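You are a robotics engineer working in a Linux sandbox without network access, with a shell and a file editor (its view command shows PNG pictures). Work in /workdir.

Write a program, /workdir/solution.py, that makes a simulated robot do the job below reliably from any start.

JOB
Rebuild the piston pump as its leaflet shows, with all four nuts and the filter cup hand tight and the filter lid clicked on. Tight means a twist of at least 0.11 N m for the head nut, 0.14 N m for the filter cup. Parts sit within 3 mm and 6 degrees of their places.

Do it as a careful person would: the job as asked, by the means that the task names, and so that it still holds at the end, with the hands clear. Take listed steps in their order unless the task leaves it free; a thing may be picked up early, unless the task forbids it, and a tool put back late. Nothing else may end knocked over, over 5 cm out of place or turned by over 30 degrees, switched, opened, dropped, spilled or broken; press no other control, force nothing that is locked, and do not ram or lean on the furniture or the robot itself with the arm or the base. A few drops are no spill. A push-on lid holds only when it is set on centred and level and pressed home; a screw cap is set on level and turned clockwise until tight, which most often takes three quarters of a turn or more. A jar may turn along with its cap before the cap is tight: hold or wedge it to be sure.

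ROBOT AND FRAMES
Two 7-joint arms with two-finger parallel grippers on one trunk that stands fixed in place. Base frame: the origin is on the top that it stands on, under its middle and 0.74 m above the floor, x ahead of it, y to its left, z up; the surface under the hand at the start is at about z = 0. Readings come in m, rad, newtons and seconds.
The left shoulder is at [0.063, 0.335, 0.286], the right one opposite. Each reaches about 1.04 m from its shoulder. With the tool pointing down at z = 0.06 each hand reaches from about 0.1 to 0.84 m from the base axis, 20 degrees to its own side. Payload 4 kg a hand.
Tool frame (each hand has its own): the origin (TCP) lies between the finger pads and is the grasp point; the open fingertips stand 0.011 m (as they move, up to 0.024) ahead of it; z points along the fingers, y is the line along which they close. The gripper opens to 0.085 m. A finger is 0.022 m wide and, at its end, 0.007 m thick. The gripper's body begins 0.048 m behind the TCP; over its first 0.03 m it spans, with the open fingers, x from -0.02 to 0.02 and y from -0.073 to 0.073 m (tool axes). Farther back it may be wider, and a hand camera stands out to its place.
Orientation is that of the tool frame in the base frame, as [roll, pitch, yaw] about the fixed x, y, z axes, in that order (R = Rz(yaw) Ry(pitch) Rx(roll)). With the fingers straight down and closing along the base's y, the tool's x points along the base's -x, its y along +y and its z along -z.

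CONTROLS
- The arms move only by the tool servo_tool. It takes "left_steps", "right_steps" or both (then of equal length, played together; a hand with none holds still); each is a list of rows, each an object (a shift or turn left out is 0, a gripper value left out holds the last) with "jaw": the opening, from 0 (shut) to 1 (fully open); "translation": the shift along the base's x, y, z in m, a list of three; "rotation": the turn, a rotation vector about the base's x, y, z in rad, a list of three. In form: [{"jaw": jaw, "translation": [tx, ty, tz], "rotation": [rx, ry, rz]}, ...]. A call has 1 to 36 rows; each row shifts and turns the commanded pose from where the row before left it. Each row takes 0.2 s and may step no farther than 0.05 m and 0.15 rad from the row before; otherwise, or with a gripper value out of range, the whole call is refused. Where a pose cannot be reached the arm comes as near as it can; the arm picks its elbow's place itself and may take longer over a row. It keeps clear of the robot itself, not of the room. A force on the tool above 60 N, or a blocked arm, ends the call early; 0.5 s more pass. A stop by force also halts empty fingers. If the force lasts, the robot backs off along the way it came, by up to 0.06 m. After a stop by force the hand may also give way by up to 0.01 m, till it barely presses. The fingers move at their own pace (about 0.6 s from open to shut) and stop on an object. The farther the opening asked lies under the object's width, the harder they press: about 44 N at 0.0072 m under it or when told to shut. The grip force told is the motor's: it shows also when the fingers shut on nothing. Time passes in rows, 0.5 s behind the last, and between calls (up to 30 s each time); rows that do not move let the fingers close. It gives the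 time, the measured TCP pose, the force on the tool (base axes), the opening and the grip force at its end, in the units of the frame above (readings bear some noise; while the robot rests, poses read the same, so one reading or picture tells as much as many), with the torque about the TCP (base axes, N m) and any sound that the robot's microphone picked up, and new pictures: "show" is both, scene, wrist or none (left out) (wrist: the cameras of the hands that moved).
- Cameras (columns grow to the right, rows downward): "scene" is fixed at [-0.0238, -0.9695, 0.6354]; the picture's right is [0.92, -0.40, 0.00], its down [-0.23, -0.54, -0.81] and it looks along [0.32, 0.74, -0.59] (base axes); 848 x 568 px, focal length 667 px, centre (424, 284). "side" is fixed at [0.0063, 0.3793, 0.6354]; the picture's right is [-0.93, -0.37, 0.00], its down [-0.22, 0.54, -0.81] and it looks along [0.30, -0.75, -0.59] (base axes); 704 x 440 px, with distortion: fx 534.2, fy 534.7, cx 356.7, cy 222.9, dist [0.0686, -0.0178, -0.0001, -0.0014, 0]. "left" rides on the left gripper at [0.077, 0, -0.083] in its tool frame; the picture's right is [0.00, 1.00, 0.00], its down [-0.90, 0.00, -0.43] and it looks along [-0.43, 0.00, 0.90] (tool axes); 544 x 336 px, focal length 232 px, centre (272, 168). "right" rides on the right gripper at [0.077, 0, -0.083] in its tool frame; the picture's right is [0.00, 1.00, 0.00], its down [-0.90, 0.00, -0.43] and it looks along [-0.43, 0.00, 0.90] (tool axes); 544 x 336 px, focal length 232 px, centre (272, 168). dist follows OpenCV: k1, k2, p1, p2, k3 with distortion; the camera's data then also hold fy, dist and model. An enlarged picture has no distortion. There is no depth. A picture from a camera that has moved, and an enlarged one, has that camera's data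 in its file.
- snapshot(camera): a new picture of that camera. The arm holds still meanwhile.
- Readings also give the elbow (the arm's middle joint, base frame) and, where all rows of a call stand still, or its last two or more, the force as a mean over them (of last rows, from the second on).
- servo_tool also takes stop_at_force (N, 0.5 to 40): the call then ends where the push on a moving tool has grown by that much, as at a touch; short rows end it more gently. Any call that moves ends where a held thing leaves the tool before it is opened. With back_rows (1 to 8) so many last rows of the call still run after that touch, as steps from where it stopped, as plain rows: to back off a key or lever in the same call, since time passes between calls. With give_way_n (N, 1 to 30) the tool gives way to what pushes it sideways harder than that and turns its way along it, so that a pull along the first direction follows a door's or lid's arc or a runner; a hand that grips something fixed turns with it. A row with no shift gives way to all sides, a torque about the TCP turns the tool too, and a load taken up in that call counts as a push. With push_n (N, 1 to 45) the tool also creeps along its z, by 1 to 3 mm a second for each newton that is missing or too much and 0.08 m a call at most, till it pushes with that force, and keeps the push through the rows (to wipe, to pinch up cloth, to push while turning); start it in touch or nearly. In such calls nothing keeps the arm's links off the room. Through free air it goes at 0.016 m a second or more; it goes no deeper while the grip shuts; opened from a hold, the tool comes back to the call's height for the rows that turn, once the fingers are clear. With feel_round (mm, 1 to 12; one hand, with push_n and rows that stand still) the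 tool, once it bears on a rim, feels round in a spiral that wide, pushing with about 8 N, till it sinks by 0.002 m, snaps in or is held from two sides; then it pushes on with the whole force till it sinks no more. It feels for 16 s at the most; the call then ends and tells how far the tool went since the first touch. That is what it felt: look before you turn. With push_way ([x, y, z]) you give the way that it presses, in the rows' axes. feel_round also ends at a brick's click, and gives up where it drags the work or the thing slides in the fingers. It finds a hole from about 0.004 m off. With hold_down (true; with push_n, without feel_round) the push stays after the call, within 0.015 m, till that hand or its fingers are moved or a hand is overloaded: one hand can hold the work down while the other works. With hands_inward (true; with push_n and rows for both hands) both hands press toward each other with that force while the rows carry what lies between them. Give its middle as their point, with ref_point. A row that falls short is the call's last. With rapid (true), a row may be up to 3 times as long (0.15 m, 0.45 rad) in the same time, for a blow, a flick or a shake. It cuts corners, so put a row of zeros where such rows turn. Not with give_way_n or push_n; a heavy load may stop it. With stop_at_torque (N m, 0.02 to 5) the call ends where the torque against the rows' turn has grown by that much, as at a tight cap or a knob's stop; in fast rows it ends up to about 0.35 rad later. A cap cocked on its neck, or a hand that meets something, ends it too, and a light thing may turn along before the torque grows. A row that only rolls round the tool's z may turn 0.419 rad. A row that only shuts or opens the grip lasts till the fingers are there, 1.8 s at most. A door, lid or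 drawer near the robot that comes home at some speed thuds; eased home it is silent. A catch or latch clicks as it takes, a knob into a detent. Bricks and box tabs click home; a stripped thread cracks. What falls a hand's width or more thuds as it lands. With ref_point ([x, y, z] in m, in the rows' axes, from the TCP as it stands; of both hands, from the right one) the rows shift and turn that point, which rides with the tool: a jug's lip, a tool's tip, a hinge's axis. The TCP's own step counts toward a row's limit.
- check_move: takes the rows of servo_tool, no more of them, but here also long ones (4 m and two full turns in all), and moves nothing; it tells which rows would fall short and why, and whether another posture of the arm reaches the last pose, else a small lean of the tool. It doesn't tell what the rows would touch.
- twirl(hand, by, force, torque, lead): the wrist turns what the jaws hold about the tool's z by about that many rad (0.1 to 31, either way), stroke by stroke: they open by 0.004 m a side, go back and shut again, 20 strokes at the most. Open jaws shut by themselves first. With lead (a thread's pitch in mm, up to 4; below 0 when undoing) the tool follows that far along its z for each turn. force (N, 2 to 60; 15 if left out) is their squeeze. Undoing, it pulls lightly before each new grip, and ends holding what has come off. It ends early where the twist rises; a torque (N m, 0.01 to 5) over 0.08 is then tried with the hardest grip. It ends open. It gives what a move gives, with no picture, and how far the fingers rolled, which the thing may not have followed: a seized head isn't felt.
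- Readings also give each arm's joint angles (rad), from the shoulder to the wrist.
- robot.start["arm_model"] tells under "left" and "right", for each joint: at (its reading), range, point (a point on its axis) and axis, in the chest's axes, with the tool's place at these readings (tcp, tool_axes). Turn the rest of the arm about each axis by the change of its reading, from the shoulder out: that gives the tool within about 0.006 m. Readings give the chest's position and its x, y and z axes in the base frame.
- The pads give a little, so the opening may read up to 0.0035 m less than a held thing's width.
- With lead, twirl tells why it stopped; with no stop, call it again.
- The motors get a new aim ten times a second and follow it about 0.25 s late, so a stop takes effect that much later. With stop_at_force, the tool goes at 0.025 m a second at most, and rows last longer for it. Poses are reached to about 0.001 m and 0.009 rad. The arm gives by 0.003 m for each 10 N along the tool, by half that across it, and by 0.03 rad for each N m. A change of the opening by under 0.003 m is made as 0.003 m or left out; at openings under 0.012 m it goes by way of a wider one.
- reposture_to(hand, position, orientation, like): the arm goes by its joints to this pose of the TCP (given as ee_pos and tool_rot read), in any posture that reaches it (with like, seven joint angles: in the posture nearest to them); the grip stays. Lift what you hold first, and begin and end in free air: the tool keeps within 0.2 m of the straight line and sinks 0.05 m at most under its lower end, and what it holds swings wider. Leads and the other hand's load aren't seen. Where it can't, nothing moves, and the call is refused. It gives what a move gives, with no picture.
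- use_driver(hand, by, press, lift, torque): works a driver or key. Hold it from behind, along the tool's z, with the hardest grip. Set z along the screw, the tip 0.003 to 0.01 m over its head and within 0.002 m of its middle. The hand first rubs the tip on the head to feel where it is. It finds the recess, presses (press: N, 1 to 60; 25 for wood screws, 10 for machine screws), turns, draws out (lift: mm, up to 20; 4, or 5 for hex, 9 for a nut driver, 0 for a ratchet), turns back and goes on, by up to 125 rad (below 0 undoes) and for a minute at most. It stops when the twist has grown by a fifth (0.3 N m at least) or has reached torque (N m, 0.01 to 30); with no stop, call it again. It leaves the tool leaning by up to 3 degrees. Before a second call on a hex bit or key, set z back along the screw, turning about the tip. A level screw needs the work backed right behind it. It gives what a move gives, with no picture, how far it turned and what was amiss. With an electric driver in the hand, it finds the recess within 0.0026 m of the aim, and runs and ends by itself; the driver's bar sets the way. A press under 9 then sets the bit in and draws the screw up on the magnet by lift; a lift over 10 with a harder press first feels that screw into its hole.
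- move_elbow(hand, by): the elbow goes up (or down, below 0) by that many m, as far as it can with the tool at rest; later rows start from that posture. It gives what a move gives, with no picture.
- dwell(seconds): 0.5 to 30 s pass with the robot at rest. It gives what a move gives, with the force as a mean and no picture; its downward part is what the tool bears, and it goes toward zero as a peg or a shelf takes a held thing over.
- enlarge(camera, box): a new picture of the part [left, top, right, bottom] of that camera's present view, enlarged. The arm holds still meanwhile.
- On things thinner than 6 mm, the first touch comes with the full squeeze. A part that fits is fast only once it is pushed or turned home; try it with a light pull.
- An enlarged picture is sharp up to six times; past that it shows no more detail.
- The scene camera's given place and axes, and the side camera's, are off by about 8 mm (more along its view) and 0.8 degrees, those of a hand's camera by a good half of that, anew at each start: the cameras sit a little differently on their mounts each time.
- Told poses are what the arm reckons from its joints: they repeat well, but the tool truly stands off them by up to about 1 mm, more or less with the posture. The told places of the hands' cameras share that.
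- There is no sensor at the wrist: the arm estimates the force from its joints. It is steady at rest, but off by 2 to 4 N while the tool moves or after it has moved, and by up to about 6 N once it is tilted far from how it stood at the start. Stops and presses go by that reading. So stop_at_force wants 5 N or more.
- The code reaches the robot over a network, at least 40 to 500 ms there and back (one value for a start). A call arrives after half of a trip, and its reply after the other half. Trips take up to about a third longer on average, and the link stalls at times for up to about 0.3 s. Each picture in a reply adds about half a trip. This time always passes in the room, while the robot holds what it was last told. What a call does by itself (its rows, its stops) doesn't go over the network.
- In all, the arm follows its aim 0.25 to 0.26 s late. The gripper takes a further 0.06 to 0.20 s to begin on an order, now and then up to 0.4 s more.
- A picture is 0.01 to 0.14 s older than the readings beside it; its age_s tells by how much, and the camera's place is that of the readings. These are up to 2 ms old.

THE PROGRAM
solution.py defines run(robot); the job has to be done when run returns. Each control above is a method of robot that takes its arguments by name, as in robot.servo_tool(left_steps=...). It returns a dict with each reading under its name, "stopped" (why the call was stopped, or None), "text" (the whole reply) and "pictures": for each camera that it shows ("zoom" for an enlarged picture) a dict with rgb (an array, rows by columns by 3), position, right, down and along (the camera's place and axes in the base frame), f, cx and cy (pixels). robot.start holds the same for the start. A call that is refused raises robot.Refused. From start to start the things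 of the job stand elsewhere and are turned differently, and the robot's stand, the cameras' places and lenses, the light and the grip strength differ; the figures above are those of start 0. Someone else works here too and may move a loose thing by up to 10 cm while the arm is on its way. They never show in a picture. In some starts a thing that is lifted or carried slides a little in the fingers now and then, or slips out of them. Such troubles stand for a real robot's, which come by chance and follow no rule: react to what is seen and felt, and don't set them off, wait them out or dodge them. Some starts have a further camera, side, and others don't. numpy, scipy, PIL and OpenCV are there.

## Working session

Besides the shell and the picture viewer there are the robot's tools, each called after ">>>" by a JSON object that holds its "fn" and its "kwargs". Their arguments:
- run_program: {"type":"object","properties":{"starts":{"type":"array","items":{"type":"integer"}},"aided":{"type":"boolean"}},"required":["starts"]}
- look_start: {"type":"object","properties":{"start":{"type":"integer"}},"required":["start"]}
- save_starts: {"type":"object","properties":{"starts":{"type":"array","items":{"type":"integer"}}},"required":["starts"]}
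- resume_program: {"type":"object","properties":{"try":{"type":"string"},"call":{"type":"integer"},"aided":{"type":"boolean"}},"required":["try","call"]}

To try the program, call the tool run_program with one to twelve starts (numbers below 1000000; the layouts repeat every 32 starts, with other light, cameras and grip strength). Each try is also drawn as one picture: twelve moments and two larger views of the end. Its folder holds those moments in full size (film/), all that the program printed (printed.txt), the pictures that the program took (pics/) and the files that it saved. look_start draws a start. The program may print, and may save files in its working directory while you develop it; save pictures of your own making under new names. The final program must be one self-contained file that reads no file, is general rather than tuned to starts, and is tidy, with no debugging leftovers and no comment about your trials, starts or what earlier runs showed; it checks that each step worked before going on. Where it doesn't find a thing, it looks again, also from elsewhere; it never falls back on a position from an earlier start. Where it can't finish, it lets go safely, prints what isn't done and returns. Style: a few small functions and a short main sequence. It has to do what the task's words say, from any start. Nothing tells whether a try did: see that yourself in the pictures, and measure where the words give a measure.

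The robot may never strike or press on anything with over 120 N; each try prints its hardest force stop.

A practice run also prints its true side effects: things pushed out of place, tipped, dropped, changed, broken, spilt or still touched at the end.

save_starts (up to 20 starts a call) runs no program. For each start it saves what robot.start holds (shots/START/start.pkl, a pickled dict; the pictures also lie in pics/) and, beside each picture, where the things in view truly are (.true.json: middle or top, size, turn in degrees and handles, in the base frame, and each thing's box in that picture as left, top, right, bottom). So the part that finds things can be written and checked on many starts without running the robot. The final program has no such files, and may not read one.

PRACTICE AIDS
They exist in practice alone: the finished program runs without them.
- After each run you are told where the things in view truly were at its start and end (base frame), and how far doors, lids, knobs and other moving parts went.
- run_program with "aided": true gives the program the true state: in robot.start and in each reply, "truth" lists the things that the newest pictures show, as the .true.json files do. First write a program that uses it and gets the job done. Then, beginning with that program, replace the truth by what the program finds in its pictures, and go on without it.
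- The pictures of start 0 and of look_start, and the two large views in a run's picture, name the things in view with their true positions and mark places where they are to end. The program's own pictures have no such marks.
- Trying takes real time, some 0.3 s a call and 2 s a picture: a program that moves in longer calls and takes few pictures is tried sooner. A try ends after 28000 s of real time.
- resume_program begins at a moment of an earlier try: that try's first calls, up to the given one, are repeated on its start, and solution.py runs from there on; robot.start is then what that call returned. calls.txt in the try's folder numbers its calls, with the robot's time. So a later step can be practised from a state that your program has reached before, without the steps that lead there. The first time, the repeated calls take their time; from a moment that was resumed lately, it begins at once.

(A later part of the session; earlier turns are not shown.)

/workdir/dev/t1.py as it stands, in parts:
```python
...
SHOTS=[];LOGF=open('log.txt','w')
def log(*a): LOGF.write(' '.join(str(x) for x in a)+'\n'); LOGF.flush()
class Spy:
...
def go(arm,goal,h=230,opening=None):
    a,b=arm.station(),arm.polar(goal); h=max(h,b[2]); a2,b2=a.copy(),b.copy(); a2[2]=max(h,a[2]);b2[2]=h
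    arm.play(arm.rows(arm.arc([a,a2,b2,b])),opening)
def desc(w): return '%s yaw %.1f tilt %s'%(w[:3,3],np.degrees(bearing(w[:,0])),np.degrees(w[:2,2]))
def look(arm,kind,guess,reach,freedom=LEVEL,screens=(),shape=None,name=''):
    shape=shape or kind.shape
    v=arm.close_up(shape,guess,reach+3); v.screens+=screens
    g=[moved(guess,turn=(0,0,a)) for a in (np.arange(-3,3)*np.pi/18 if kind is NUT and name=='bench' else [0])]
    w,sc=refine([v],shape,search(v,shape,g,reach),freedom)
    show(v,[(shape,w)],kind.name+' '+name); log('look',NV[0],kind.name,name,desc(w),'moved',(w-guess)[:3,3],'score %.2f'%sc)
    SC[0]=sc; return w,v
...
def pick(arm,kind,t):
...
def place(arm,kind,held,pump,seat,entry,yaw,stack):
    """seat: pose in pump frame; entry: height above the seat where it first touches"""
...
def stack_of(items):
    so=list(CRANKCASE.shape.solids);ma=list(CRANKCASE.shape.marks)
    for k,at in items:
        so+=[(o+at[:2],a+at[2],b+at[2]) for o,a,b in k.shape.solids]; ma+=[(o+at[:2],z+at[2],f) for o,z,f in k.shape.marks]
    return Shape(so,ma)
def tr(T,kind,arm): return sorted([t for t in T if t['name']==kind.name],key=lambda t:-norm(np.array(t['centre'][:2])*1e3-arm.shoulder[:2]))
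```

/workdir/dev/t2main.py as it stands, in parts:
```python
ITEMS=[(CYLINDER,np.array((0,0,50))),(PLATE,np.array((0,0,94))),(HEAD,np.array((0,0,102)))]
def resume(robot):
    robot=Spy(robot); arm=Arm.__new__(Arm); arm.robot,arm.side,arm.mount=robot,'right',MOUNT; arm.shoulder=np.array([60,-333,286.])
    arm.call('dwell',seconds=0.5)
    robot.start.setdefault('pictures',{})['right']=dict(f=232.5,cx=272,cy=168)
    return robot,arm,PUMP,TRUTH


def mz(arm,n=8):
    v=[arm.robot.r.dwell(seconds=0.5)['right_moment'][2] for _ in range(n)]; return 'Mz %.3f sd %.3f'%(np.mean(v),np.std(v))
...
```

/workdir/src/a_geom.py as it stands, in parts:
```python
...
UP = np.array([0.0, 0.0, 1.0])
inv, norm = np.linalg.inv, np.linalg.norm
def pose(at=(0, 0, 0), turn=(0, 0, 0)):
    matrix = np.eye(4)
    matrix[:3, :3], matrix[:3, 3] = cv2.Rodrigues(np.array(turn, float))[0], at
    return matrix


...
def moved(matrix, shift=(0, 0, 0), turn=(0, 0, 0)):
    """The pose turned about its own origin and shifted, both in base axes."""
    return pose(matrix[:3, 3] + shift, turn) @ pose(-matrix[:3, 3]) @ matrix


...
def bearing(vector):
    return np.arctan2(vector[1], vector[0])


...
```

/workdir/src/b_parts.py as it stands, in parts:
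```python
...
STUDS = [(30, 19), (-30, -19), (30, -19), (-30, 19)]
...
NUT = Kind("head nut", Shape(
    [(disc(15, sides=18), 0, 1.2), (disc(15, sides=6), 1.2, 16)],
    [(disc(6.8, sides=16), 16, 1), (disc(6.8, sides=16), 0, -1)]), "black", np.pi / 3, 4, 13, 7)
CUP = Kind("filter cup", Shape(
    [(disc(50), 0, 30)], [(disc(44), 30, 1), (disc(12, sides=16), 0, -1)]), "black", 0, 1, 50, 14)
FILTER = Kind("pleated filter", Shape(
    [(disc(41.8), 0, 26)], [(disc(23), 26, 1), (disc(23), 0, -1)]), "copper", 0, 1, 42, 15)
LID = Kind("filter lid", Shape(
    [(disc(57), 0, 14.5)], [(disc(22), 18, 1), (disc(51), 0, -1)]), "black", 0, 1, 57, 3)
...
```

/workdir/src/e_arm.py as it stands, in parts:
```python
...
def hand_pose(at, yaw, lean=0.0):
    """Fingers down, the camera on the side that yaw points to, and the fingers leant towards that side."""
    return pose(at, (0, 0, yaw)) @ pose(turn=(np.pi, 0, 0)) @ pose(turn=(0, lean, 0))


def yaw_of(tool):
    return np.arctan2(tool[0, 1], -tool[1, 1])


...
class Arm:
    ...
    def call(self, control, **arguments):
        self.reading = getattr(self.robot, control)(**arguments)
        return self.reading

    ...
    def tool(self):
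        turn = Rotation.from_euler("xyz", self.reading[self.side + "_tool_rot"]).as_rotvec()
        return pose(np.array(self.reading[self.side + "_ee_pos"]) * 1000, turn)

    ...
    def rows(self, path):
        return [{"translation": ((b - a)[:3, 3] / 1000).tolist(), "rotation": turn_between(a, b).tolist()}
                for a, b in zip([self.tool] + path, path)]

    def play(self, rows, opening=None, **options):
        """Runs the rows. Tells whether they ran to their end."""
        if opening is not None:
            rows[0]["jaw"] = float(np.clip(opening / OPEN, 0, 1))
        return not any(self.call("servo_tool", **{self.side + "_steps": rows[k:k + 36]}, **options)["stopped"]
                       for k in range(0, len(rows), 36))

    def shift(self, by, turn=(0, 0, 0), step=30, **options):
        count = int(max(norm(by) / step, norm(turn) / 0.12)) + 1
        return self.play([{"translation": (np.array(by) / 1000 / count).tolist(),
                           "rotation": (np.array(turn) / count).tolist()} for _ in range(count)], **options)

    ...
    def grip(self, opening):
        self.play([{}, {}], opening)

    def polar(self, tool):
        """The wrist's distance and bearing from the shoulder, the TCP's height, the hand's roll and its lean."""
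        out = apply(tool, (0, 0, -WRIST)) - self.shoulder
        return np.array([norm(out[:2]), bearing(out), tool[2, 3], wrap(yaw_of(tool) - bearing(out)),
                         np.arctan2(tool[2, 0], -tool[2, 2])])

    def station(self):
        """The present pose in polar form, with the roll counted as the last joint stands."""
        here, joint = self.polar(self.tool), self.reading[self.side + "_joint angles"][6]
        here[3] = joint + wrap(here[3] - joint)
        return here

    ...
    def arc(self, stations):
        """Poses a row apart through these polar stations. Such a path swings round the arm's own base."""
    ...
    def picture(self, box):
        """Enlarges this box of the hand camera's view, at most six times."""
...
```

View /workdir/pics/m.png

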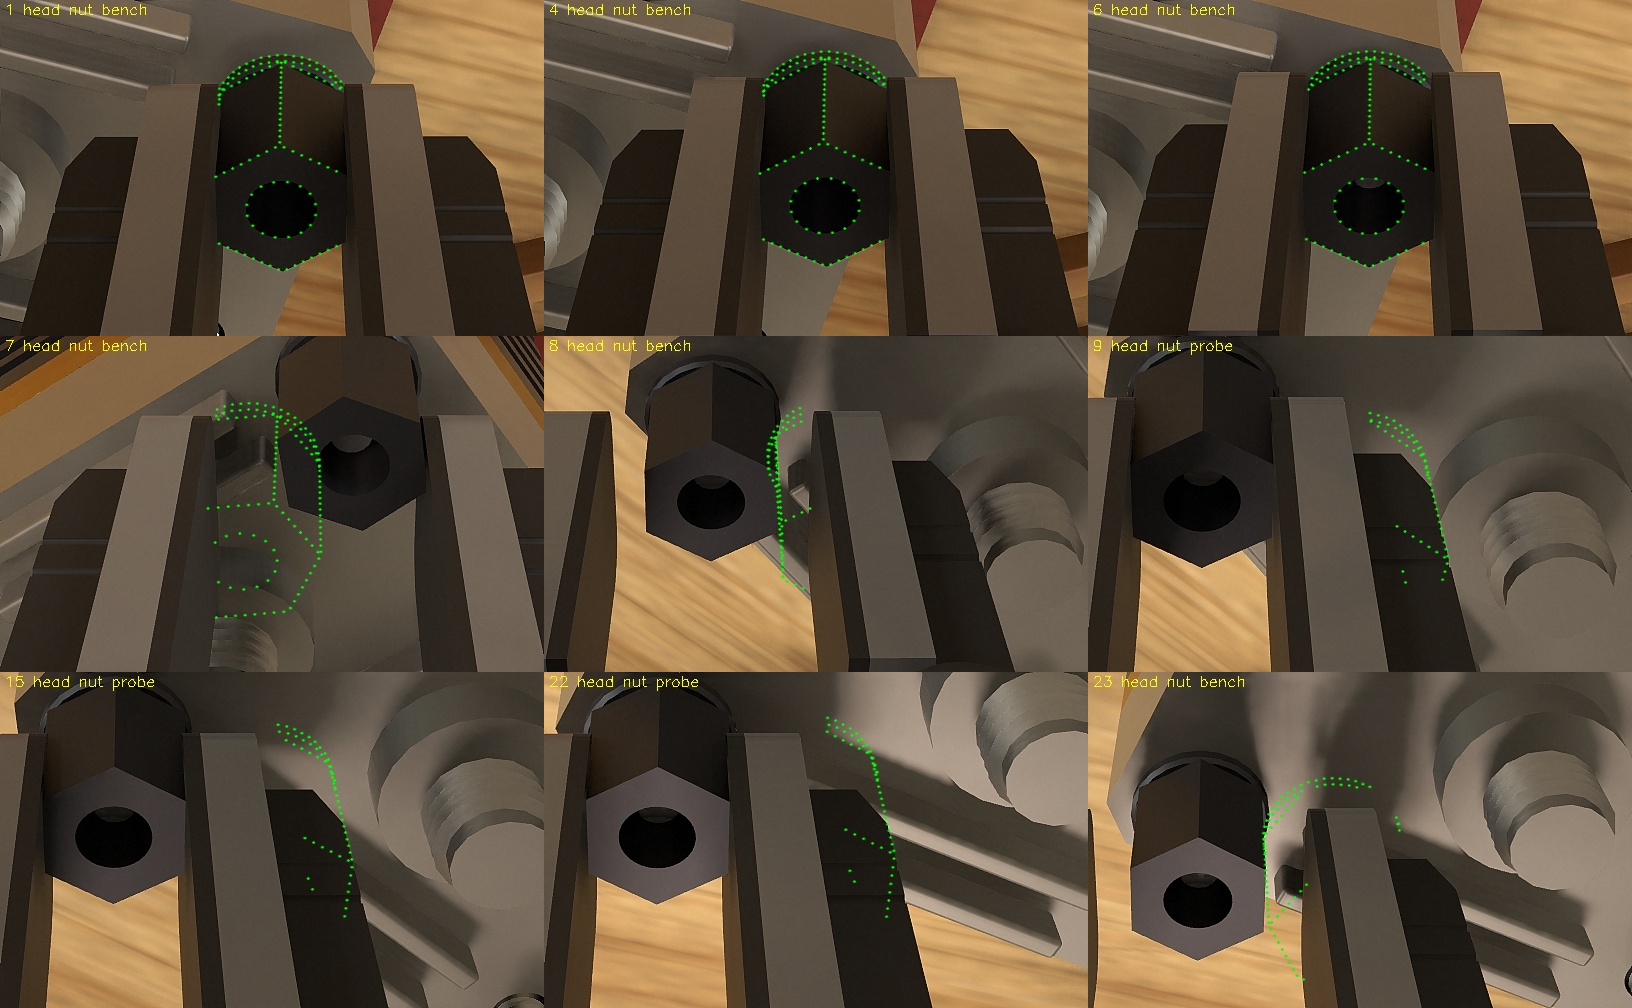

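View /workdir/runs/016_start15/film.png

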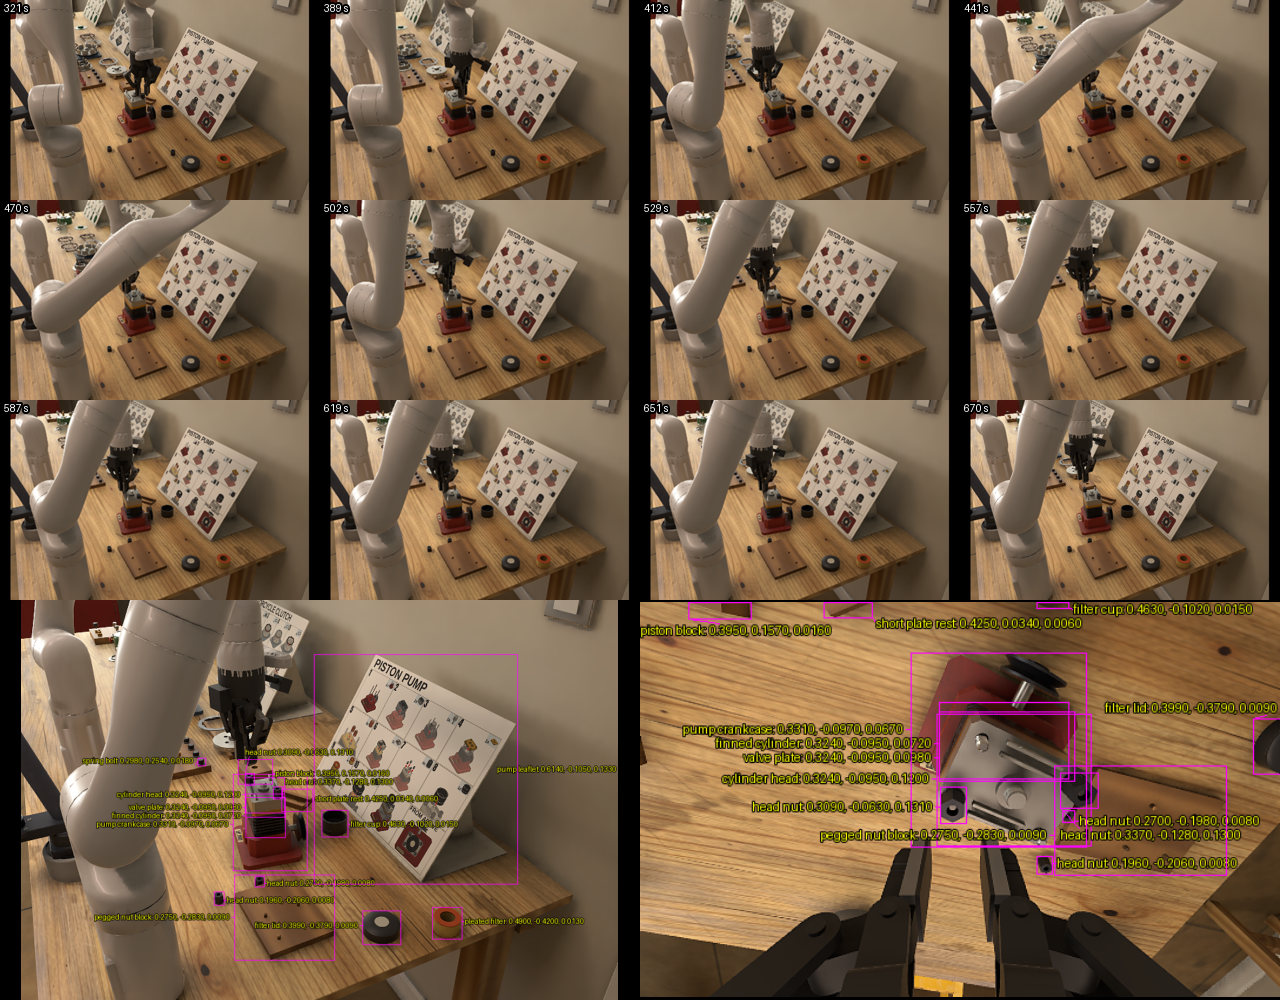

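```bash
cd /workdir; cat > dev/t3main.py <<'E'
def roll(a,step):
    n=int(abs(a)/step)+1
    return [{'rotation':[0,0,a/n]} for _ in range(n)]
def run(robot):
    robot=Spy(robot); arm,left=Arm(robot,'right'),Arm(robot,'left')
    a=left.polar(left.tool); b=a.copy(); b[0]-=40; b[2]=390; c=np.array([400,0.9,400,a[3],0]); left.play(left.rows(left.arc([a,b,c])))
    go(arm,hand_pose((330,-105,200),0.7),300)
    def true(): 
        v=arm.picture((200,100,300,160)); log('     true-told',(v.tool-arm.tool)[:3,3],'roll',arm.station()[3])
    true()
    for step in (0.145,0.2,0.28,0.41):
        log('step',step)
        for a in (2.4,-4.8,4.8,-2.4): arm.play(roll(a,step)); true()
    arm.play(roll(2.4,0.41)); true(); arm.call('dwell',seconds=3); arm.shift((0,0,30)); arm.shift((0,0,-30)); arm.call('move_elbow',hand='right',by=0.3); true()
    arm.play(roll(-4.8,0.41)); true(); arm.call('move_elbow',hand='right',by=0.3); true()
    for like in (1.5,-1.5):
      t=moved(arm.tool,turn=(0,0,like-arm.station()[3])); q=list(arm.reading['right_joint angles']); q[6]=like
      arm.call('reposture_to',hand='right',position=(t[:3,3]/1000).tolist(),orientation=Rotation.from_matrix(t[:3,:3]).as_euler('xyz').tolist(),like=q); true()
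E
cat src/a_geom.py src/b_parts.py src/c_fit.py src/e_arm.py dev/t1.py dev/t3main.py > solution.py
```

```text
(no output)
```

>>> {"fn": "run_program", "kwargs": {"starts": [15], "aided": true}}

```text
start 15: the program ran to its end; ended at 123 s after 50 calls; force stops 0; side effects: none; picture: runs/017_start15/film.png
truly, at the start (base frame, m): finned cylinder middle [0.219, 0.023, 0.022], turned -171.0 degrees; piston middle [0.219, 0.119, 0.033], turned 96.0 degrees; valve plate middle [0.425, 0.034, 0.016], turned -56.0 degrees; disc valve middle [0.488, -0.254, 0.008], turned -159.0 degrees; disc valve middle [0.314, -0.404, 0.008], turned -40.0 degrees; cylinder head middle [0.184, -0.106, 0.018], turned -101.0 degrees; pleated filter middle [0.49, -0.42, 0.013], turned -7.0 degrees; head nut middle [0.196, -0.206, 0.008], turned 55.0 degrees; head nut middle [0.27, -0.198, 0.008], turned -97.0 degrees; head nut middle [0.48, -0.359, 0.008], turned 68.0 degrees; head nut middle [0.373, -0.313, 0.008], turned 53.0 degrees; filter cup middle [0.463, -0.102, 0.015], turned -140.0 degrees; filter lid middle [0.399, -0.379, 0.009], turned 94.0 degrees; pump leaflet middle [0.614, -0.105, 0.133], turned -90.0 degrees; pump crankcase middle [0.338, -0.105, 0.067], turned -90.0 degrees; short plate rest middle [0.425, 0.034, 0.006], turned -56.0 degrees
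truly, at the end (base frame, m): finned cylinder middle [0.219, 0.023, 0.022], turned -171.0 degrees; piston middle [0.219, 0.119, 0.033], turned 96.0 degrees; valve plate middle [0.425, 0.034, 0.016], turned -56.0 degrees; disc valve middle [0.488, -0.254, 0.008], turned -159.0 degrees; disc valve middle [0.314, -0.404, 0.008], turned -40.0 degrees; cylinder head middle [0.184, -0.106, 0.018], turned -101.0 degrees; pleated filter middle [0.49, -0.42, 0.013], turned -7.0 degrees; head nut middle [0.196, -0.206, 0.008], turned 55.0 degrees; head nut middle [0.27, -0.198, 0.008], turned -97.0 degrees; head nut middle [0.48, -0.359, 0.008], turned 68.0 degrees; head nut middle [0.373, -0.313, 0.008], turned 53.0 degrees; filter cup middle [0.463, -0.102, 0.015], turned -140.0 degrees; filter lid middle [0.399, -0.379, 0.009], turned 94.0 degrees; pump crankcase middle [0.338, -0.105, 0.067], turned -90.0 degrees; short plate rest middle [0.425, 0.034, 0.006], turned -56.0 degrees; pegged nut block middle [0.275, -0.283, 0.009], turned -89.0 degrees
```

```bash
cd /workdir; cat runs/017_start15/log.txt | sed -E 's/ F \[[^]]*\]//; s/ w 0.08.*\[/ [/' | cut -c1-220
```

```text
  #1 5.0 servo_tool 0 {} [ 392.7 -515.2  315. ] M [-0.05, -0.03, -0.02] q [-0.04, 0.188, 0.578, 1.649, -0.106, 1.335, -2.51] el [0.142, -0.3399, 0.6978] []
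  #2 11.9 servo_tool 31 {} [ 329.1 -105.2  200.6] M [-0.12, -0.5, -0.01] q [0.468, 0.25, -0.278, 1.958, 0.086, 0.948, -0.089] el [0.1542, -0.2889, 0.694] []
     true-told [ 0.87  0.04 -0.04] roll -0.0017382934557139962
step 0.145
  #4 16.2 servo_tool 17 {} [ 329.9 -105.1  200.5] M [0.12, -0.12, 0.03] q [0.077, 0.332, -0.785, 1.948, 0.284, 0.976, 2.105] el [0.1932, -0.3271, 0.685] []
     true-told [ 0.35 -0.84 -0.37] roll 2.403858965462721
  #6 23.8 servo_tool 34 {} [ 329.2 -105.   200.8] M [-0.29, -0.17, 0.11] q [0.799, 0.229, 0.129, 1.974, -0.035, 0.939, -2.356] el [0.1311, -0.2651, 0.6961] []
     true-told [ 0.64 -1.14  0.1 ] roll -2.401450246091969
  #8 31.4 servo_tool 34 {} [ 329.6 -104.9  200.8] M [-0.57, -0.19, -0.1] q [0.093, 0.321, -0.761, 1.951, 0.271, 0.967, 2.115] el [0.188, -0.3252, 0.687] []
     true-told [ 0.69 -0.91 -0.06] roll 2.397373083369555
  #10 35.6 servo_tool 17 {} [ 329.9 -105.2  201.3] M [-0.11, -0.6, -0.04] q [0.473, 0.244, -0.265, 1.96, 0.079, 0.944, -0.08] el [0.1519, -0.2889, 0.694] []
     true-told [ 0.49 -0.62 -0.08] roll 0.0005935573086062879
step 0.2
  #12 38.9 servo_tool 12 {} [ 330.2 -105.   201.3] M [0.0, -0.16, -0.04] q [0.077, 0.323, -0.773, 1.95, 0.269, 0.969, 2.124] el [0.1899, -0.327, 0.6861] []
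     true-told [ 0.51 -0.81  0.06] roll 2.412049364186247
  #14 44.5 servo_tool 24 {} [ 329.2 -105.3  201.2] M [-0.38, -0.26, -0.02] q [0.803, 0.229, 0.138, 1.972, -0.042, 0.944, -2.353] el [0.1311, -0.265, 0.6951] []
     true-told [ 0.91 -1.14 -0.05] roll -2.402712018669857
  #16 50.1 servo_tool 24 {} [ 329.8 -105.1  201.2] M [-0.14, -0.27, 0.01] q [0.101, 0.323, -0.75, 1.946, 0.265, 0.976, 2.128] el [0.189, -0.324, 0.6859] []
     true-told [ 0.53 -0.88  0.01] roll 2.4076727973393517
  #18 53.3 servo_tool 12 {} [ 329.8 -105.2  200.8] M [-0.18, -0.41, -0.14] q [0.482, 0.25, -0.255, 1.957, 0.075, 0.949, -0.08] el [0.153, -0.288, 0.6941] []
     true-told [ 0.47 -0.46 -0.1 ] roll -0.0024178146670682937
step 0.28
  #20 56.0 servo_tool 9 {} [ 329.6 -105.1  201. ] M [-0.21, -0.18, 0.0] q [-0.232, 0.628, -1.395, 1.944, 0.679, 1.162, 1.676] el [0.293, -0.3959, 0.63] []
     true-told [ 0.42 -0.89 -0.52] roll 2.4116811858227045
  #22 60.6 servo_tool 18 {} [ 329.3 -105.   200.9] M [-0.27, -0.2, 0.03] q [1.688, 0.515, 1.419, 2.0, -0.571, 1.122, -1.728] el [0.046, -0.1171, 0.6489] []
     true-told [ 0.56 -1.2  -0.27] roll -2.4025777727456505
  #24 65.1 servo_tool 18 {} [ 329.7 -104.9  201.6] M [0.12, -0.14, -0.04] q [-0.218, 0.581, -1.335, 1.944, 0.634, 1.126, 1.726] el [0.278, -0.3889, 0.6409] []
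     true-told [ 0.59 -1.04 -0.37] roll 2.4070703364275055
  #26 67.8 servo_tool 9 {} [ 329.5 -104.6  201.1] M [-0.13, -0.23, -0.02] q [0.899, 0.232, 0.25, 1.972, -0.07, 0.946, 0.079] el [0.1253, -0.2571, 0.6951] []
     true-told [ 0.65 -0.66 -0.18] roll -0.004283793972737551
step 0.41
  #28 70.4 servo_tool 6 {} [ 329.5 -105.1  201.1] M [0.08, -0.25, 0.06] q [-0.244, 0.721, -1.499, 1.943, 0.766, 1.241, 1.573] el [0.3219, -0.4069, 0.606] []
     true-told [ 0.88 -1.04 -0.15] roll 2.410659689786028
  #30 74.8 servo_tool 12 {} [ 329.6 -104.6  200.9] M [0.02, -0.38, -0.05] q [1.707, 0.798, 1.723, 1.998, -0.808, 1.374, -1.431] el [0.0311, -0.0259, 0.5749] []
     true-told [ 0.56 -1.03 -0.38] roll -2.404909781401911
  #32 79.2 servo_tool 12 {} [ 330.  -105.5  200.9] M [-0.03, -0.18, -0.03] q [-0.218, 0.927, -1.7, 1.941, 0.927, 1.449, 1.37] el [0.3819, -0.414, 0.5431] []
     true-told [ 0.41 -1.08 -0.11] roll 2.4018062015787045
  #34 81.7 servo_tool 6 {} [ 329.5 -104.7  201. ] M [-0.15, -0.01, -0.03] q [0.684, 0.232, -0.012, 1.967, 0.005, 0.942, -0.003] el [0.1379, -0.273, 0.695] []
     true-told [ 0.42 -0.79  0.02] roll -0.0031099478276263
  #36 84.4 servo_tool 6 {} [ 329.9 -105.   200.9] M [-0.18, -0.15, 0.07] q [-0.218, 0.93, -1.7, 1.939, 0.925, 1.449, 1.374] el [0.3829, -0.4139, 0.543] []
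     true-told [ 0.43 -1.01 -0.07] roll 2.4073741735366876
  #38 88.2 dwell 0 {'seconds': 3} [ 329.4 -104.9  200.7] M [-0.2, -0.16, 0.07] q [-0.215, 0.929, -1.698, 1.939, 0.923, 1.449, 1.37] el [0.3832, -0.413, 0.543] []
  #39 89.2 servo_tool 2 {} [ 329.6 -105.3  231.3] M [0.21, -0.07, -0.13] q [-0.234, 0.887, -1.744, 1.88, 0.869, 1.504, 1.41] el [0.3712, -0.4169, 0.5562] []
  #40 90.2 servo_tool 2 {} [ 330.  -105.1  200.9] M [0.1, -0.22, -0.04] q [-0.213, 0.93, -1.698, 1.936, 0.925, 1.454, 1.37] el [0.383, -0.4129, 0.5421] []
  #41 93.1 move_elbow 0 {'hand': 'right', 'by': 0.3} [ 329.6 -105.5  201. ] M [-0.08, -0.19, -0.17] q [0.15, 0.305, -0.677, 1.95, 0.227, 0.965, 2.159] el [0.1818, -0.318, 0.6879] ['right hand out of reach, approached as 
     true-told [ 0.36 -0.94 -0.13] roll 2.4020421892554866
  #43 97.8 servo_tool 12 {} [ 330.1 -105.4  200.4] M [-0.06, -0.13, -0.06] q [1.7, 0.801, 1.721, 1.998, -0.808, 1.381, -1.422] el [0.0331, -0.0251, 0.5739] []
     true-told [ 0.33 -0.62 -0.27] roll -2.398049267400932
  #45 100.8 move_elbow 0 {'hand': 'right', 'by': 0.3} [ 329.7 -105.7  201. ] M [-0.28, 0.09, -0.13] q [1.311, 0.274, 0.777, 1.986, -0.236, 0.972, -2.121] el [0.0969, -0.2181, 0.6899] ['right hand out of reach, approached
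     true-told [ 0.53 -0.91 -0.19] roll -2.392623864500837
  #47 112.8 reposture_to 0 {'hand': 'right', 'position': [0.3297, -0.1057, 0.201], 'orientation': [3.138, 0.0020000000000000018, 2.1906238645008376], 'like': [1.311, 0.274, 0.777, 1.986, -0.236, 0.972, 1.5]} [ 329.7 -105
     true-told [ 0.25 -0.82 -0.09] roll 1.4909114880932188
  #49 122.5 reposture_to 0 {'hand': 'right', 'position': [0.32970000000000005, -0.1054, 0.2008], 'orientation': [3.1339999999999995, 0.002000000000000224, -0.8029114880932184], 'like': [1.157, 0.243, 0.565, 1.99, -0.157,
     true-told [ 0.69 -0.79 -0.13] roll -1.4857746730320258
```

```bash
cd /workdir; sed -n 153,156p runs/013_start15/calls.txt; python - <<'E'
s=open('dev/t2main.py').read()
s=s[:s.index('def mz(')]+'''
def yaws(arm):
    T=arm.robot.r.enlarge(camera='right',box=[136,100,408,268])['truth']
    return [(t['name'][-4:],t['yaw'],t['centre']) for t in T if t['name'] in('cylinder head','filter cup') or (t['name']=='head nut' and t['centre'][2]>0.1)]
def run(robot):
    robot,arm,pump,T=resume(robot)
    try:
      w,v=look(arm,NUT,pump@pose((*STUDS[0],122),(0,0,2)),4,name='bench'); log('IN PUMP',desc(inv(pump)@w),arm.station())
      a=(bearing(w[:,0])-yaw_of(arm.tool)+np.pi/6)%(np.pi/3)-np.pi/6+np.pi/3*round((1-arm.station()[3])/(np.pi/3))
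      arm.shift((0,0,1),(0,0,a)); arm.grip(0); log(yaws(arm))
      held=inv(arm.tool)@w
      for k in range(16):
          arm.shift((0,0,0),(0,0,-0.04)); w,v=look(arm,NUT,moved(w,turn=(0,0,-0.02)),1,name='probe')
          log('   tool %.1f nut %.1f Mz %.2f w %.1f'%(np.degrees(yaw_of(v.tool)),np.degrees(bearing(w[:,0])),arm.reading['right_moment'][2],arm.width),yaws(arm))
      arm.grip(22); arm.shift(40*UP)
    finally: pickle.dump(SHOTS,open('shots.pkl','wb'))
'''
open('dev/t2main.py','w').write(s)
E
cat src/a_geom.py src/b_parts.py src/c_fit.py src/e_arm.py dev/t1.py dev/state15.py dev/t2main.py > solution.py
```

```text
153 322.6 s dwell
154 389.2 s twirl
155 389.3 s enlarge
156 390.6 s servo_tool
```

>>> {"fn": "resume_program", "kwargs": {"try": "013_start15", "call": 155, "aided": true}}

```text
start 15: the program ran to its end; ended at 420 s after 55 calls; force stops 0; side effects: none; picture: runs/018_start15/film.png
truly, at the start (base frame, m): finned cylinder middle [0.219, 0.023, 0.022], turned -171.0 degrees; piston middle [0.219, 0.119, 0.033], turned 96.0 degrees; valve plate middle [0.425, 0.034, 0.016], turned -56.0 degrees; disc valve middle [0.488, -0.254, 0.008], turned -159.0 degrees; disc valve middle [0.314, -0.404, 0.008], turned -40.0 degrees; cylinder head middle [0.184, -0.106, 0.018], turned -101.0 degrees; pleated filter middle [0.49, -0.42, 0.013], turned -7.0 degrees; head nut middle [0.196, -0.206, 0.008], turned 55.0 degrees; head nut middle [0.27, -0.198, 0.008], turned -97.0 degrees; head nut middle [0.48, -0.359, 0.008], turned 68.0 degrees; head nut middle [0.373, -0.313, 0.008], turned 53.0 degrees; filter cup middle [0.463, -0.102, 0.015], turned -140.0 degrees; filter lid middle [0.399, -0.379, 0.009], turned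 94.0 degrees; pump leaflet middle [0.614, -0.105, 0.133], turned -90.0 degrees; pump crankcase middle [0.338, -0.105, 0.067], turned -90.0 degrees; short plate rest middle [0.425, 0.034, 0.006], turned -56.0 degrees
truly, at the end (base frame, m): finned cylinder middle [0.33, -0.105, 0.072], turned -90.0 degrees; valve plate middle [0.33, -0.105, 0.098], turned -90.0 degrees; cylinder head middle [0.331, -0.105, 0.12], turned -90.0 degrees; pleated filter middle [0.49, -0.42, 0.013], turned -7.0 degrees; head nut middle [0.196, -0.206, 0.008], turned 55.0 degrees; head nut middle [0.27, -0.198, 0.008], turned -97.0 degrees; head nut middle [0.349, -0.135, 0.13], turned 26.0 degrees; head nut middle [0.373, -0.313, 0.008], turned 53.0 degrees; filter cup middle [0.463, -0.102, 0.015], turned -140.0 degrees; filter lid middle [0.399, -0.379, 0.009], turned 94.0 degrees; pump crankcase middle [0.338, -0.105, 0.067], turned -90.0 degrees; pegged nut block middle [0.275, -0.283, 0.009], turned -89.0 degrees; short plate rest middle [0.425, 0.034, 0.006], turned -56.0 degrees; pump leaflet middle [0.614, -0.105, 0.133], turned -90.0 degrees; piston block middle [0.395, 0.157, 0.016], turned -90.0 degrees; clutch drum middle [0.33, 0.65, 0.026], turned -90.0 degrees
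```

```bash
cd /workdir; cat runs/018_start15/log.txt | cut -c1-320 | grep -v -E "^  (held|err)|servo_tool [12] \{\}.*\[\]$|^look"
```

```text
  #1 390.5 dwell 0 {'seconds': 0.5} [ 349.9 -135.3  155.4] F [0.4, 1.7, -1.7] M [-0.06, -0.22, 0.12] q [1.133, 0.36, 0.714, 2.059, -0.323, 0.843, -0.979] el [0.1309, -0.196, 0.6781] w 0.0211 0.0 []
IN PUMP [ 29.97  18.84 121.81] yaw 106.6 tilt [0. 0.] [353.65   0.59 155.4   -1.34  -0.01]
  #3 395.1 servo_tool 18 {} [ 349.7 -135.6  157. ] F [1.6, 1.9, -1.7] M [-0.3, -0.02, -0.1] q [0.764, 0.302, 0.206, 2.053, -0.065, 0.796, 0.81] el [0.155, -0.246, 0.6869] w 0.0211 0.0 []
[('head', -90.0, [0.33, -0.105, 0.12]), (' nut', 47.0, [0.349, -0.135, 0.13]), (' cup', -140.0, [0.463, -0.102, 0.015])]
   tool 74.4 nut 14.8 Mz 0.06 w 12.8 [('head', -90.0, [0.33, -0.105, 0.12]), (' nut', 45.0, [0.349, -0.135, 0.13]), (' cup', -140.0, [0.463, -0.102, 0.015])]
   tool 72.1 nut 13.0 Mz 0.16 w 13.1 [('head', -90.0, [0.33, -0.105, 0.12]), (' nut', 43.0, [0.349, -0.135, 0.13]), (' cup', -140.0, [0.463, -0.102, 0.015])]
   tool 69.9 nut 11.0 Mz 0.14 w 13.1 [('head', -90.0, [0.33, -0.105, 0.12]), (' nut', 41.0, [0.349, -0.135, 0.13]), (' cup', -140.0, [0.463, -0.102, 0.015])]
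   tool 67.7 nut 9.1 Mz 0.24 w 13.1 [('head', -90.0, [0.33, -0.105, 0.12]), (' nut', 39.0, [0.349, -0.135, 0.13]), (' cup', -140.0, [0.463, -0.102, 0.015])]
   tool 65.3 nut 7.0 Mz 0.15 w 13.1 [('head', -90.0, [0.33, -0.105, 0.12]), (' nut', 37.0, [0.349, -0.135, 0.13]), (' cup', -140.0, [0.463, -0.102, 0.015])]
   tool 62.9 nut 5.0 Mz 0.18 w 13.1 [('head', -90.0, [0.33, -0.105, 0.12]), (' nut', 35.0, [0.349, -0.135, 0.13]), (' cup', -140.0, [0.463, -0.102, 0.015])]
   tool 60.6 nut 3.1 Mz -0.01 w 13.1 [('head', -90.0, [0.33, -0.105, 0.12]), (' nut', 33.0, [0.349, -0.135, 0.13]), (' cup', -140.0, [0.463, -0.102, 0.015])]
   tool 58.6 nut 1.7 Mz 0.16 w 13.1 [('head', -90.0, [0.331, -0.105, 0.12]), (' nut', 32.0, [0.349, -0.135, 0.13]), (' cup', -140.0, [0.463, -0.102, 0.015])]
   tool 56.1 nut -0.5 Mz 0.28 w 13.1 [('head', -90.0, [0.331, -0.105, 0.12]), (' nut', 29.0, [0.349, -0.135, 0.13]), (' cup', -140.0, [0.463, -0.102, 0.015])]
   tool 53.9 nut -1.8 Mz 0.26 w 13.6 [('head', -90.0, [0.331, -0.105, 0.12]), (' nut', 28.0, [0.349, -0.135, 0.13]), (' cup', -140.0, [0.463, -0.102, 0.015])]
   tool 51.9 nut -2.4 Mz 0.31 w 13.6 [('head', -90.0, [0.331, -0.105, 0.12]), (' nut', 28.0, [0.349, -0.135, 0.13]), (' cup', -140.0, [0.463, -0.102, 0.015])]
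   tool 49.1 nut -2.8 Mz 0.26 w 14.1 [('head', -90.0, [0.331, -0.105, 0.12]), (' nut', 27.0, [0.349, -0.135, 0.13]), (' cup', -140.0, [0.463, -0.102, 0.015])]
   tool 47.2 nut -3.3 Mz 0.24 w 14.1 [('head', -90.0, [0.331, -0.105, 0.12]), (' nut', 27.0, [0.349, -0.135, 0.13]), (' cup', -140.0, [0.463, -0.102, 0.015])]
   tool 44.9 nut -3.6 Mz 0.42 w 14.1 [('head', -90.0, [0.331, -0.105, 0.12]), (' nut', 26.0, [0.349, -0.135, 0.13]), (' cup', -140.0, [0.463, -0.102, 0.015])]
   tool 42.6 nut -3.9 Mz 0.23 w 14.4 [('head', -90.0, [0.331, -0.105, 0.12]), (' nut', 26.0, [0.349, -0.135, 0.13]), (' cup', -140.0, [0.463, -0.102, 0.015])]
   tool 40.3 nut -4.3 Mz 0.13 w 14.4 [('head', -90.0, [0.331, -0.105, 0.12]), (' nut', 26.0, [0.349, -0.135, 0.13]), (' cup', -140.0, [0.463, -0.102, 0.015])]
```

```bash
cd /workdir; tail -1 runs/018_start15/calls.txt; python - <<'E'
s=open('dev/t2main.py').read()
s=s[:s.index('def run(')]+'''
def roll(a,lead=0,step=0.22):
    n=int(abs(a)/step)+1
    return [{'rotation':[0,0,a/n],'translation':[0,0,a/n/2/np.pi*lead/1000]} for _ in range(n)]
def run(robot):
    robot,arm,pump,T=resume(robot)
    try:
      kind=CUP; seat=(0,0,128)
      held=pick(arm,kind,tr(T,kind,arm)[0])
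      held=place(arm,kind,held,pump,np.array(seat),7,2.9,stack_of(ITEMS))
      ok=arm.shift(-15*UP,step=1,stop_at_force=6)
      w,v=look(arm,kind,arm.tool@held,3,name='down'); log('IN PUMP',desc(inv(pump)@w)); log('N',robot.n); done=0
      for k in range(10):
          y=arm.station()[3]; ok=arm.play(roll(-2.6-y,1.5),stop_at_torque=0.3); done+=y-arm.station()[3]; log('done',done,yaws(arm))
          if not ok: break
          arm.play([{}]+roll(2.6-arm.station()[3]),58); arm.grip(42)
          w,v=look(arm,kind,arm.tool@held,1,name='st'); log('IN PUMP',desc(inv(pump)@w))
      arm.play([{}]+roll(1-arm.station()[3]),58); arm.grip(42); log('N',robot.n)
      for k in range(16):
          arm.shift((0,0,0),(0,0,-0.05))
          log('   tool %.1f Mz %.2f w %.1f'%(np.degrees(yaw_of(arm.tool)),arm.reading['right_moment'][2],arm.width),yaws(arm))
      arm.grip(58); arm.shift(40*UP); items=ITEMS+[(CUP,np.array(seat))]; log('N',robot.n)
      for kind,seat,entry in ((FILTER,(0,0,138),20),(LID,(0,0,152),12)):
          held=pick(arm,kind,tr(T,kind,arm)[0])
          held=place(arm,kind,held,pump,np.array(seat),entry,np.pi/2,stack_of(items)); log('N',robot.n)
          ok=arm.shift(-(entry+12)*UP,step=1.5,stop_at_force=7)
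          w,v=look(arm,kind,arm.tool@held,3,name='down'); log('IN PUMP',desc(inv(pump)@w))
          if kind is LID:
              for k in range(8):
                  arm.shift(-1.5*UP,step=0.6,stop_at_force=35); w,v=look(arm,kind,w,2,name='press'); log('IN PUMP',desc(inv(pump)@w))
                  if 'click' in arm.reading['text'] or arm.reading['stopped']: break
          arm.grip(kind.width+8); arm.shift(60*UP)
          w,v=look(arm,kind,w,4,name='after'); log('IN PUMP',desc(inv(pump)@w))
    finally: pickle.dump(SHOTS,open('shots.pkl','wb'))
'''
open('dev/t2main.py','w').write(s)
E
cat src/a_geom.py src/b_parts.py src/c_fit.py src/e_arm.py dev/t1.py dev/state15.py dev/t2main.py > solution.py
```

```text
210 419.6 s servo_tool
```

>>> {"fn": "resume_program", "kwargs": {"try": "018_start15", "call": 210, "aided": true}}

```text
start 15: the program ran to its end; ended at 583 s after 120 calls; force stops 0; side effects: none; picture: runs/019_start15/film.png
truly, at the start (base frame, m): finned cylinder middle [0.219, 0.023, 0.022], turned -171.0 degrees; piston middle [0.219, 0.119, 0.033], turned 96.0 degrees; valve plate middle [0.425, 0.034, 0.016], turned -56.0 degrees; disc valve middle [0.488, -0.254, 0.008], turned -159.0 degrees; disc valve middle [0.314, -0.404, 0.008], turned -40.0 degrees; cylinder head middle [0.184, -0.106, 0.018], turned -101.0 degrees; pleated filter middle [0.49, -0.42, 0.013], turned -7.0 degrees; head nut middle [0.196, -0.206, 0.008], turned 55.0 degrees; head nut middle [0.27, -0.198, 0.008], turned -97.0 degrees; head nut middle [0.48, -0.359, 0.008], turned 68.0 degrees; head nut middle [0.373, -0.313, 0.008], turned 53.0 degrees; filter cup middle [0.463, -0.102, 0.015], turned -140.0 degrees; filter lid middle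 [0.399, -0.379, 0.009], turned 94.0 degrees; pump leaflet middle [0.614, -0.105, 0.133], turned -90.0 degrees; pump crankcase middle [0.338, -0.105, 0.067], turned -90.0 degrees; short plate rest middle [0.425, 0.034, 0.006], turned -56.0 degrees
truly, at the end (base frame, m): finned cylinder middle [0.33, -0.105, 0.072], turned -90.0 degrees; valve plate middle [0.331, -0.105, 0.098], turned -90.0 degrees; cylinder head middle [0.331, -0.105, 0.12], turned -90.0 degrees; pleated filter middle [0.331, -0.104, 0.152], turned -165.0 degrees; head nut middle [0.196, -0.206, 0.008], turned 55.0 degrees; head nut middle [0.27, -0.198, 0.008], turned -97.0 degrees; head nut middle [0.349, -0.135, 0.13], turned 26.0 degrees; head nut middle [0.373, -0.313, 0.008], turned 53.0 degrees; filter cup middle [0.331, -0.105, 0.143], turned 93.0 degrees; filter lid middle [0.332, -0.104, 0.165], turned -168.0 degrees; pump crankcase middle [0.338, -0.105, 0.067], turned -90.0 degrees; short plate rest middle [0.425, 0.034, 0.006], turned -56.0 degrees; pegged nut block middle [0.275, -0.283, 0.009], turned -89.0 degrees; pump leaflet middle [0.614, -0.105, 0.133], turned -90.0 degrees; piston block middle [0.395, 0.157, 0.016], turned -90.0 degrees; clutch drum middle [0.33, 0.65, 0.026], turned -90.0 degrees
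```

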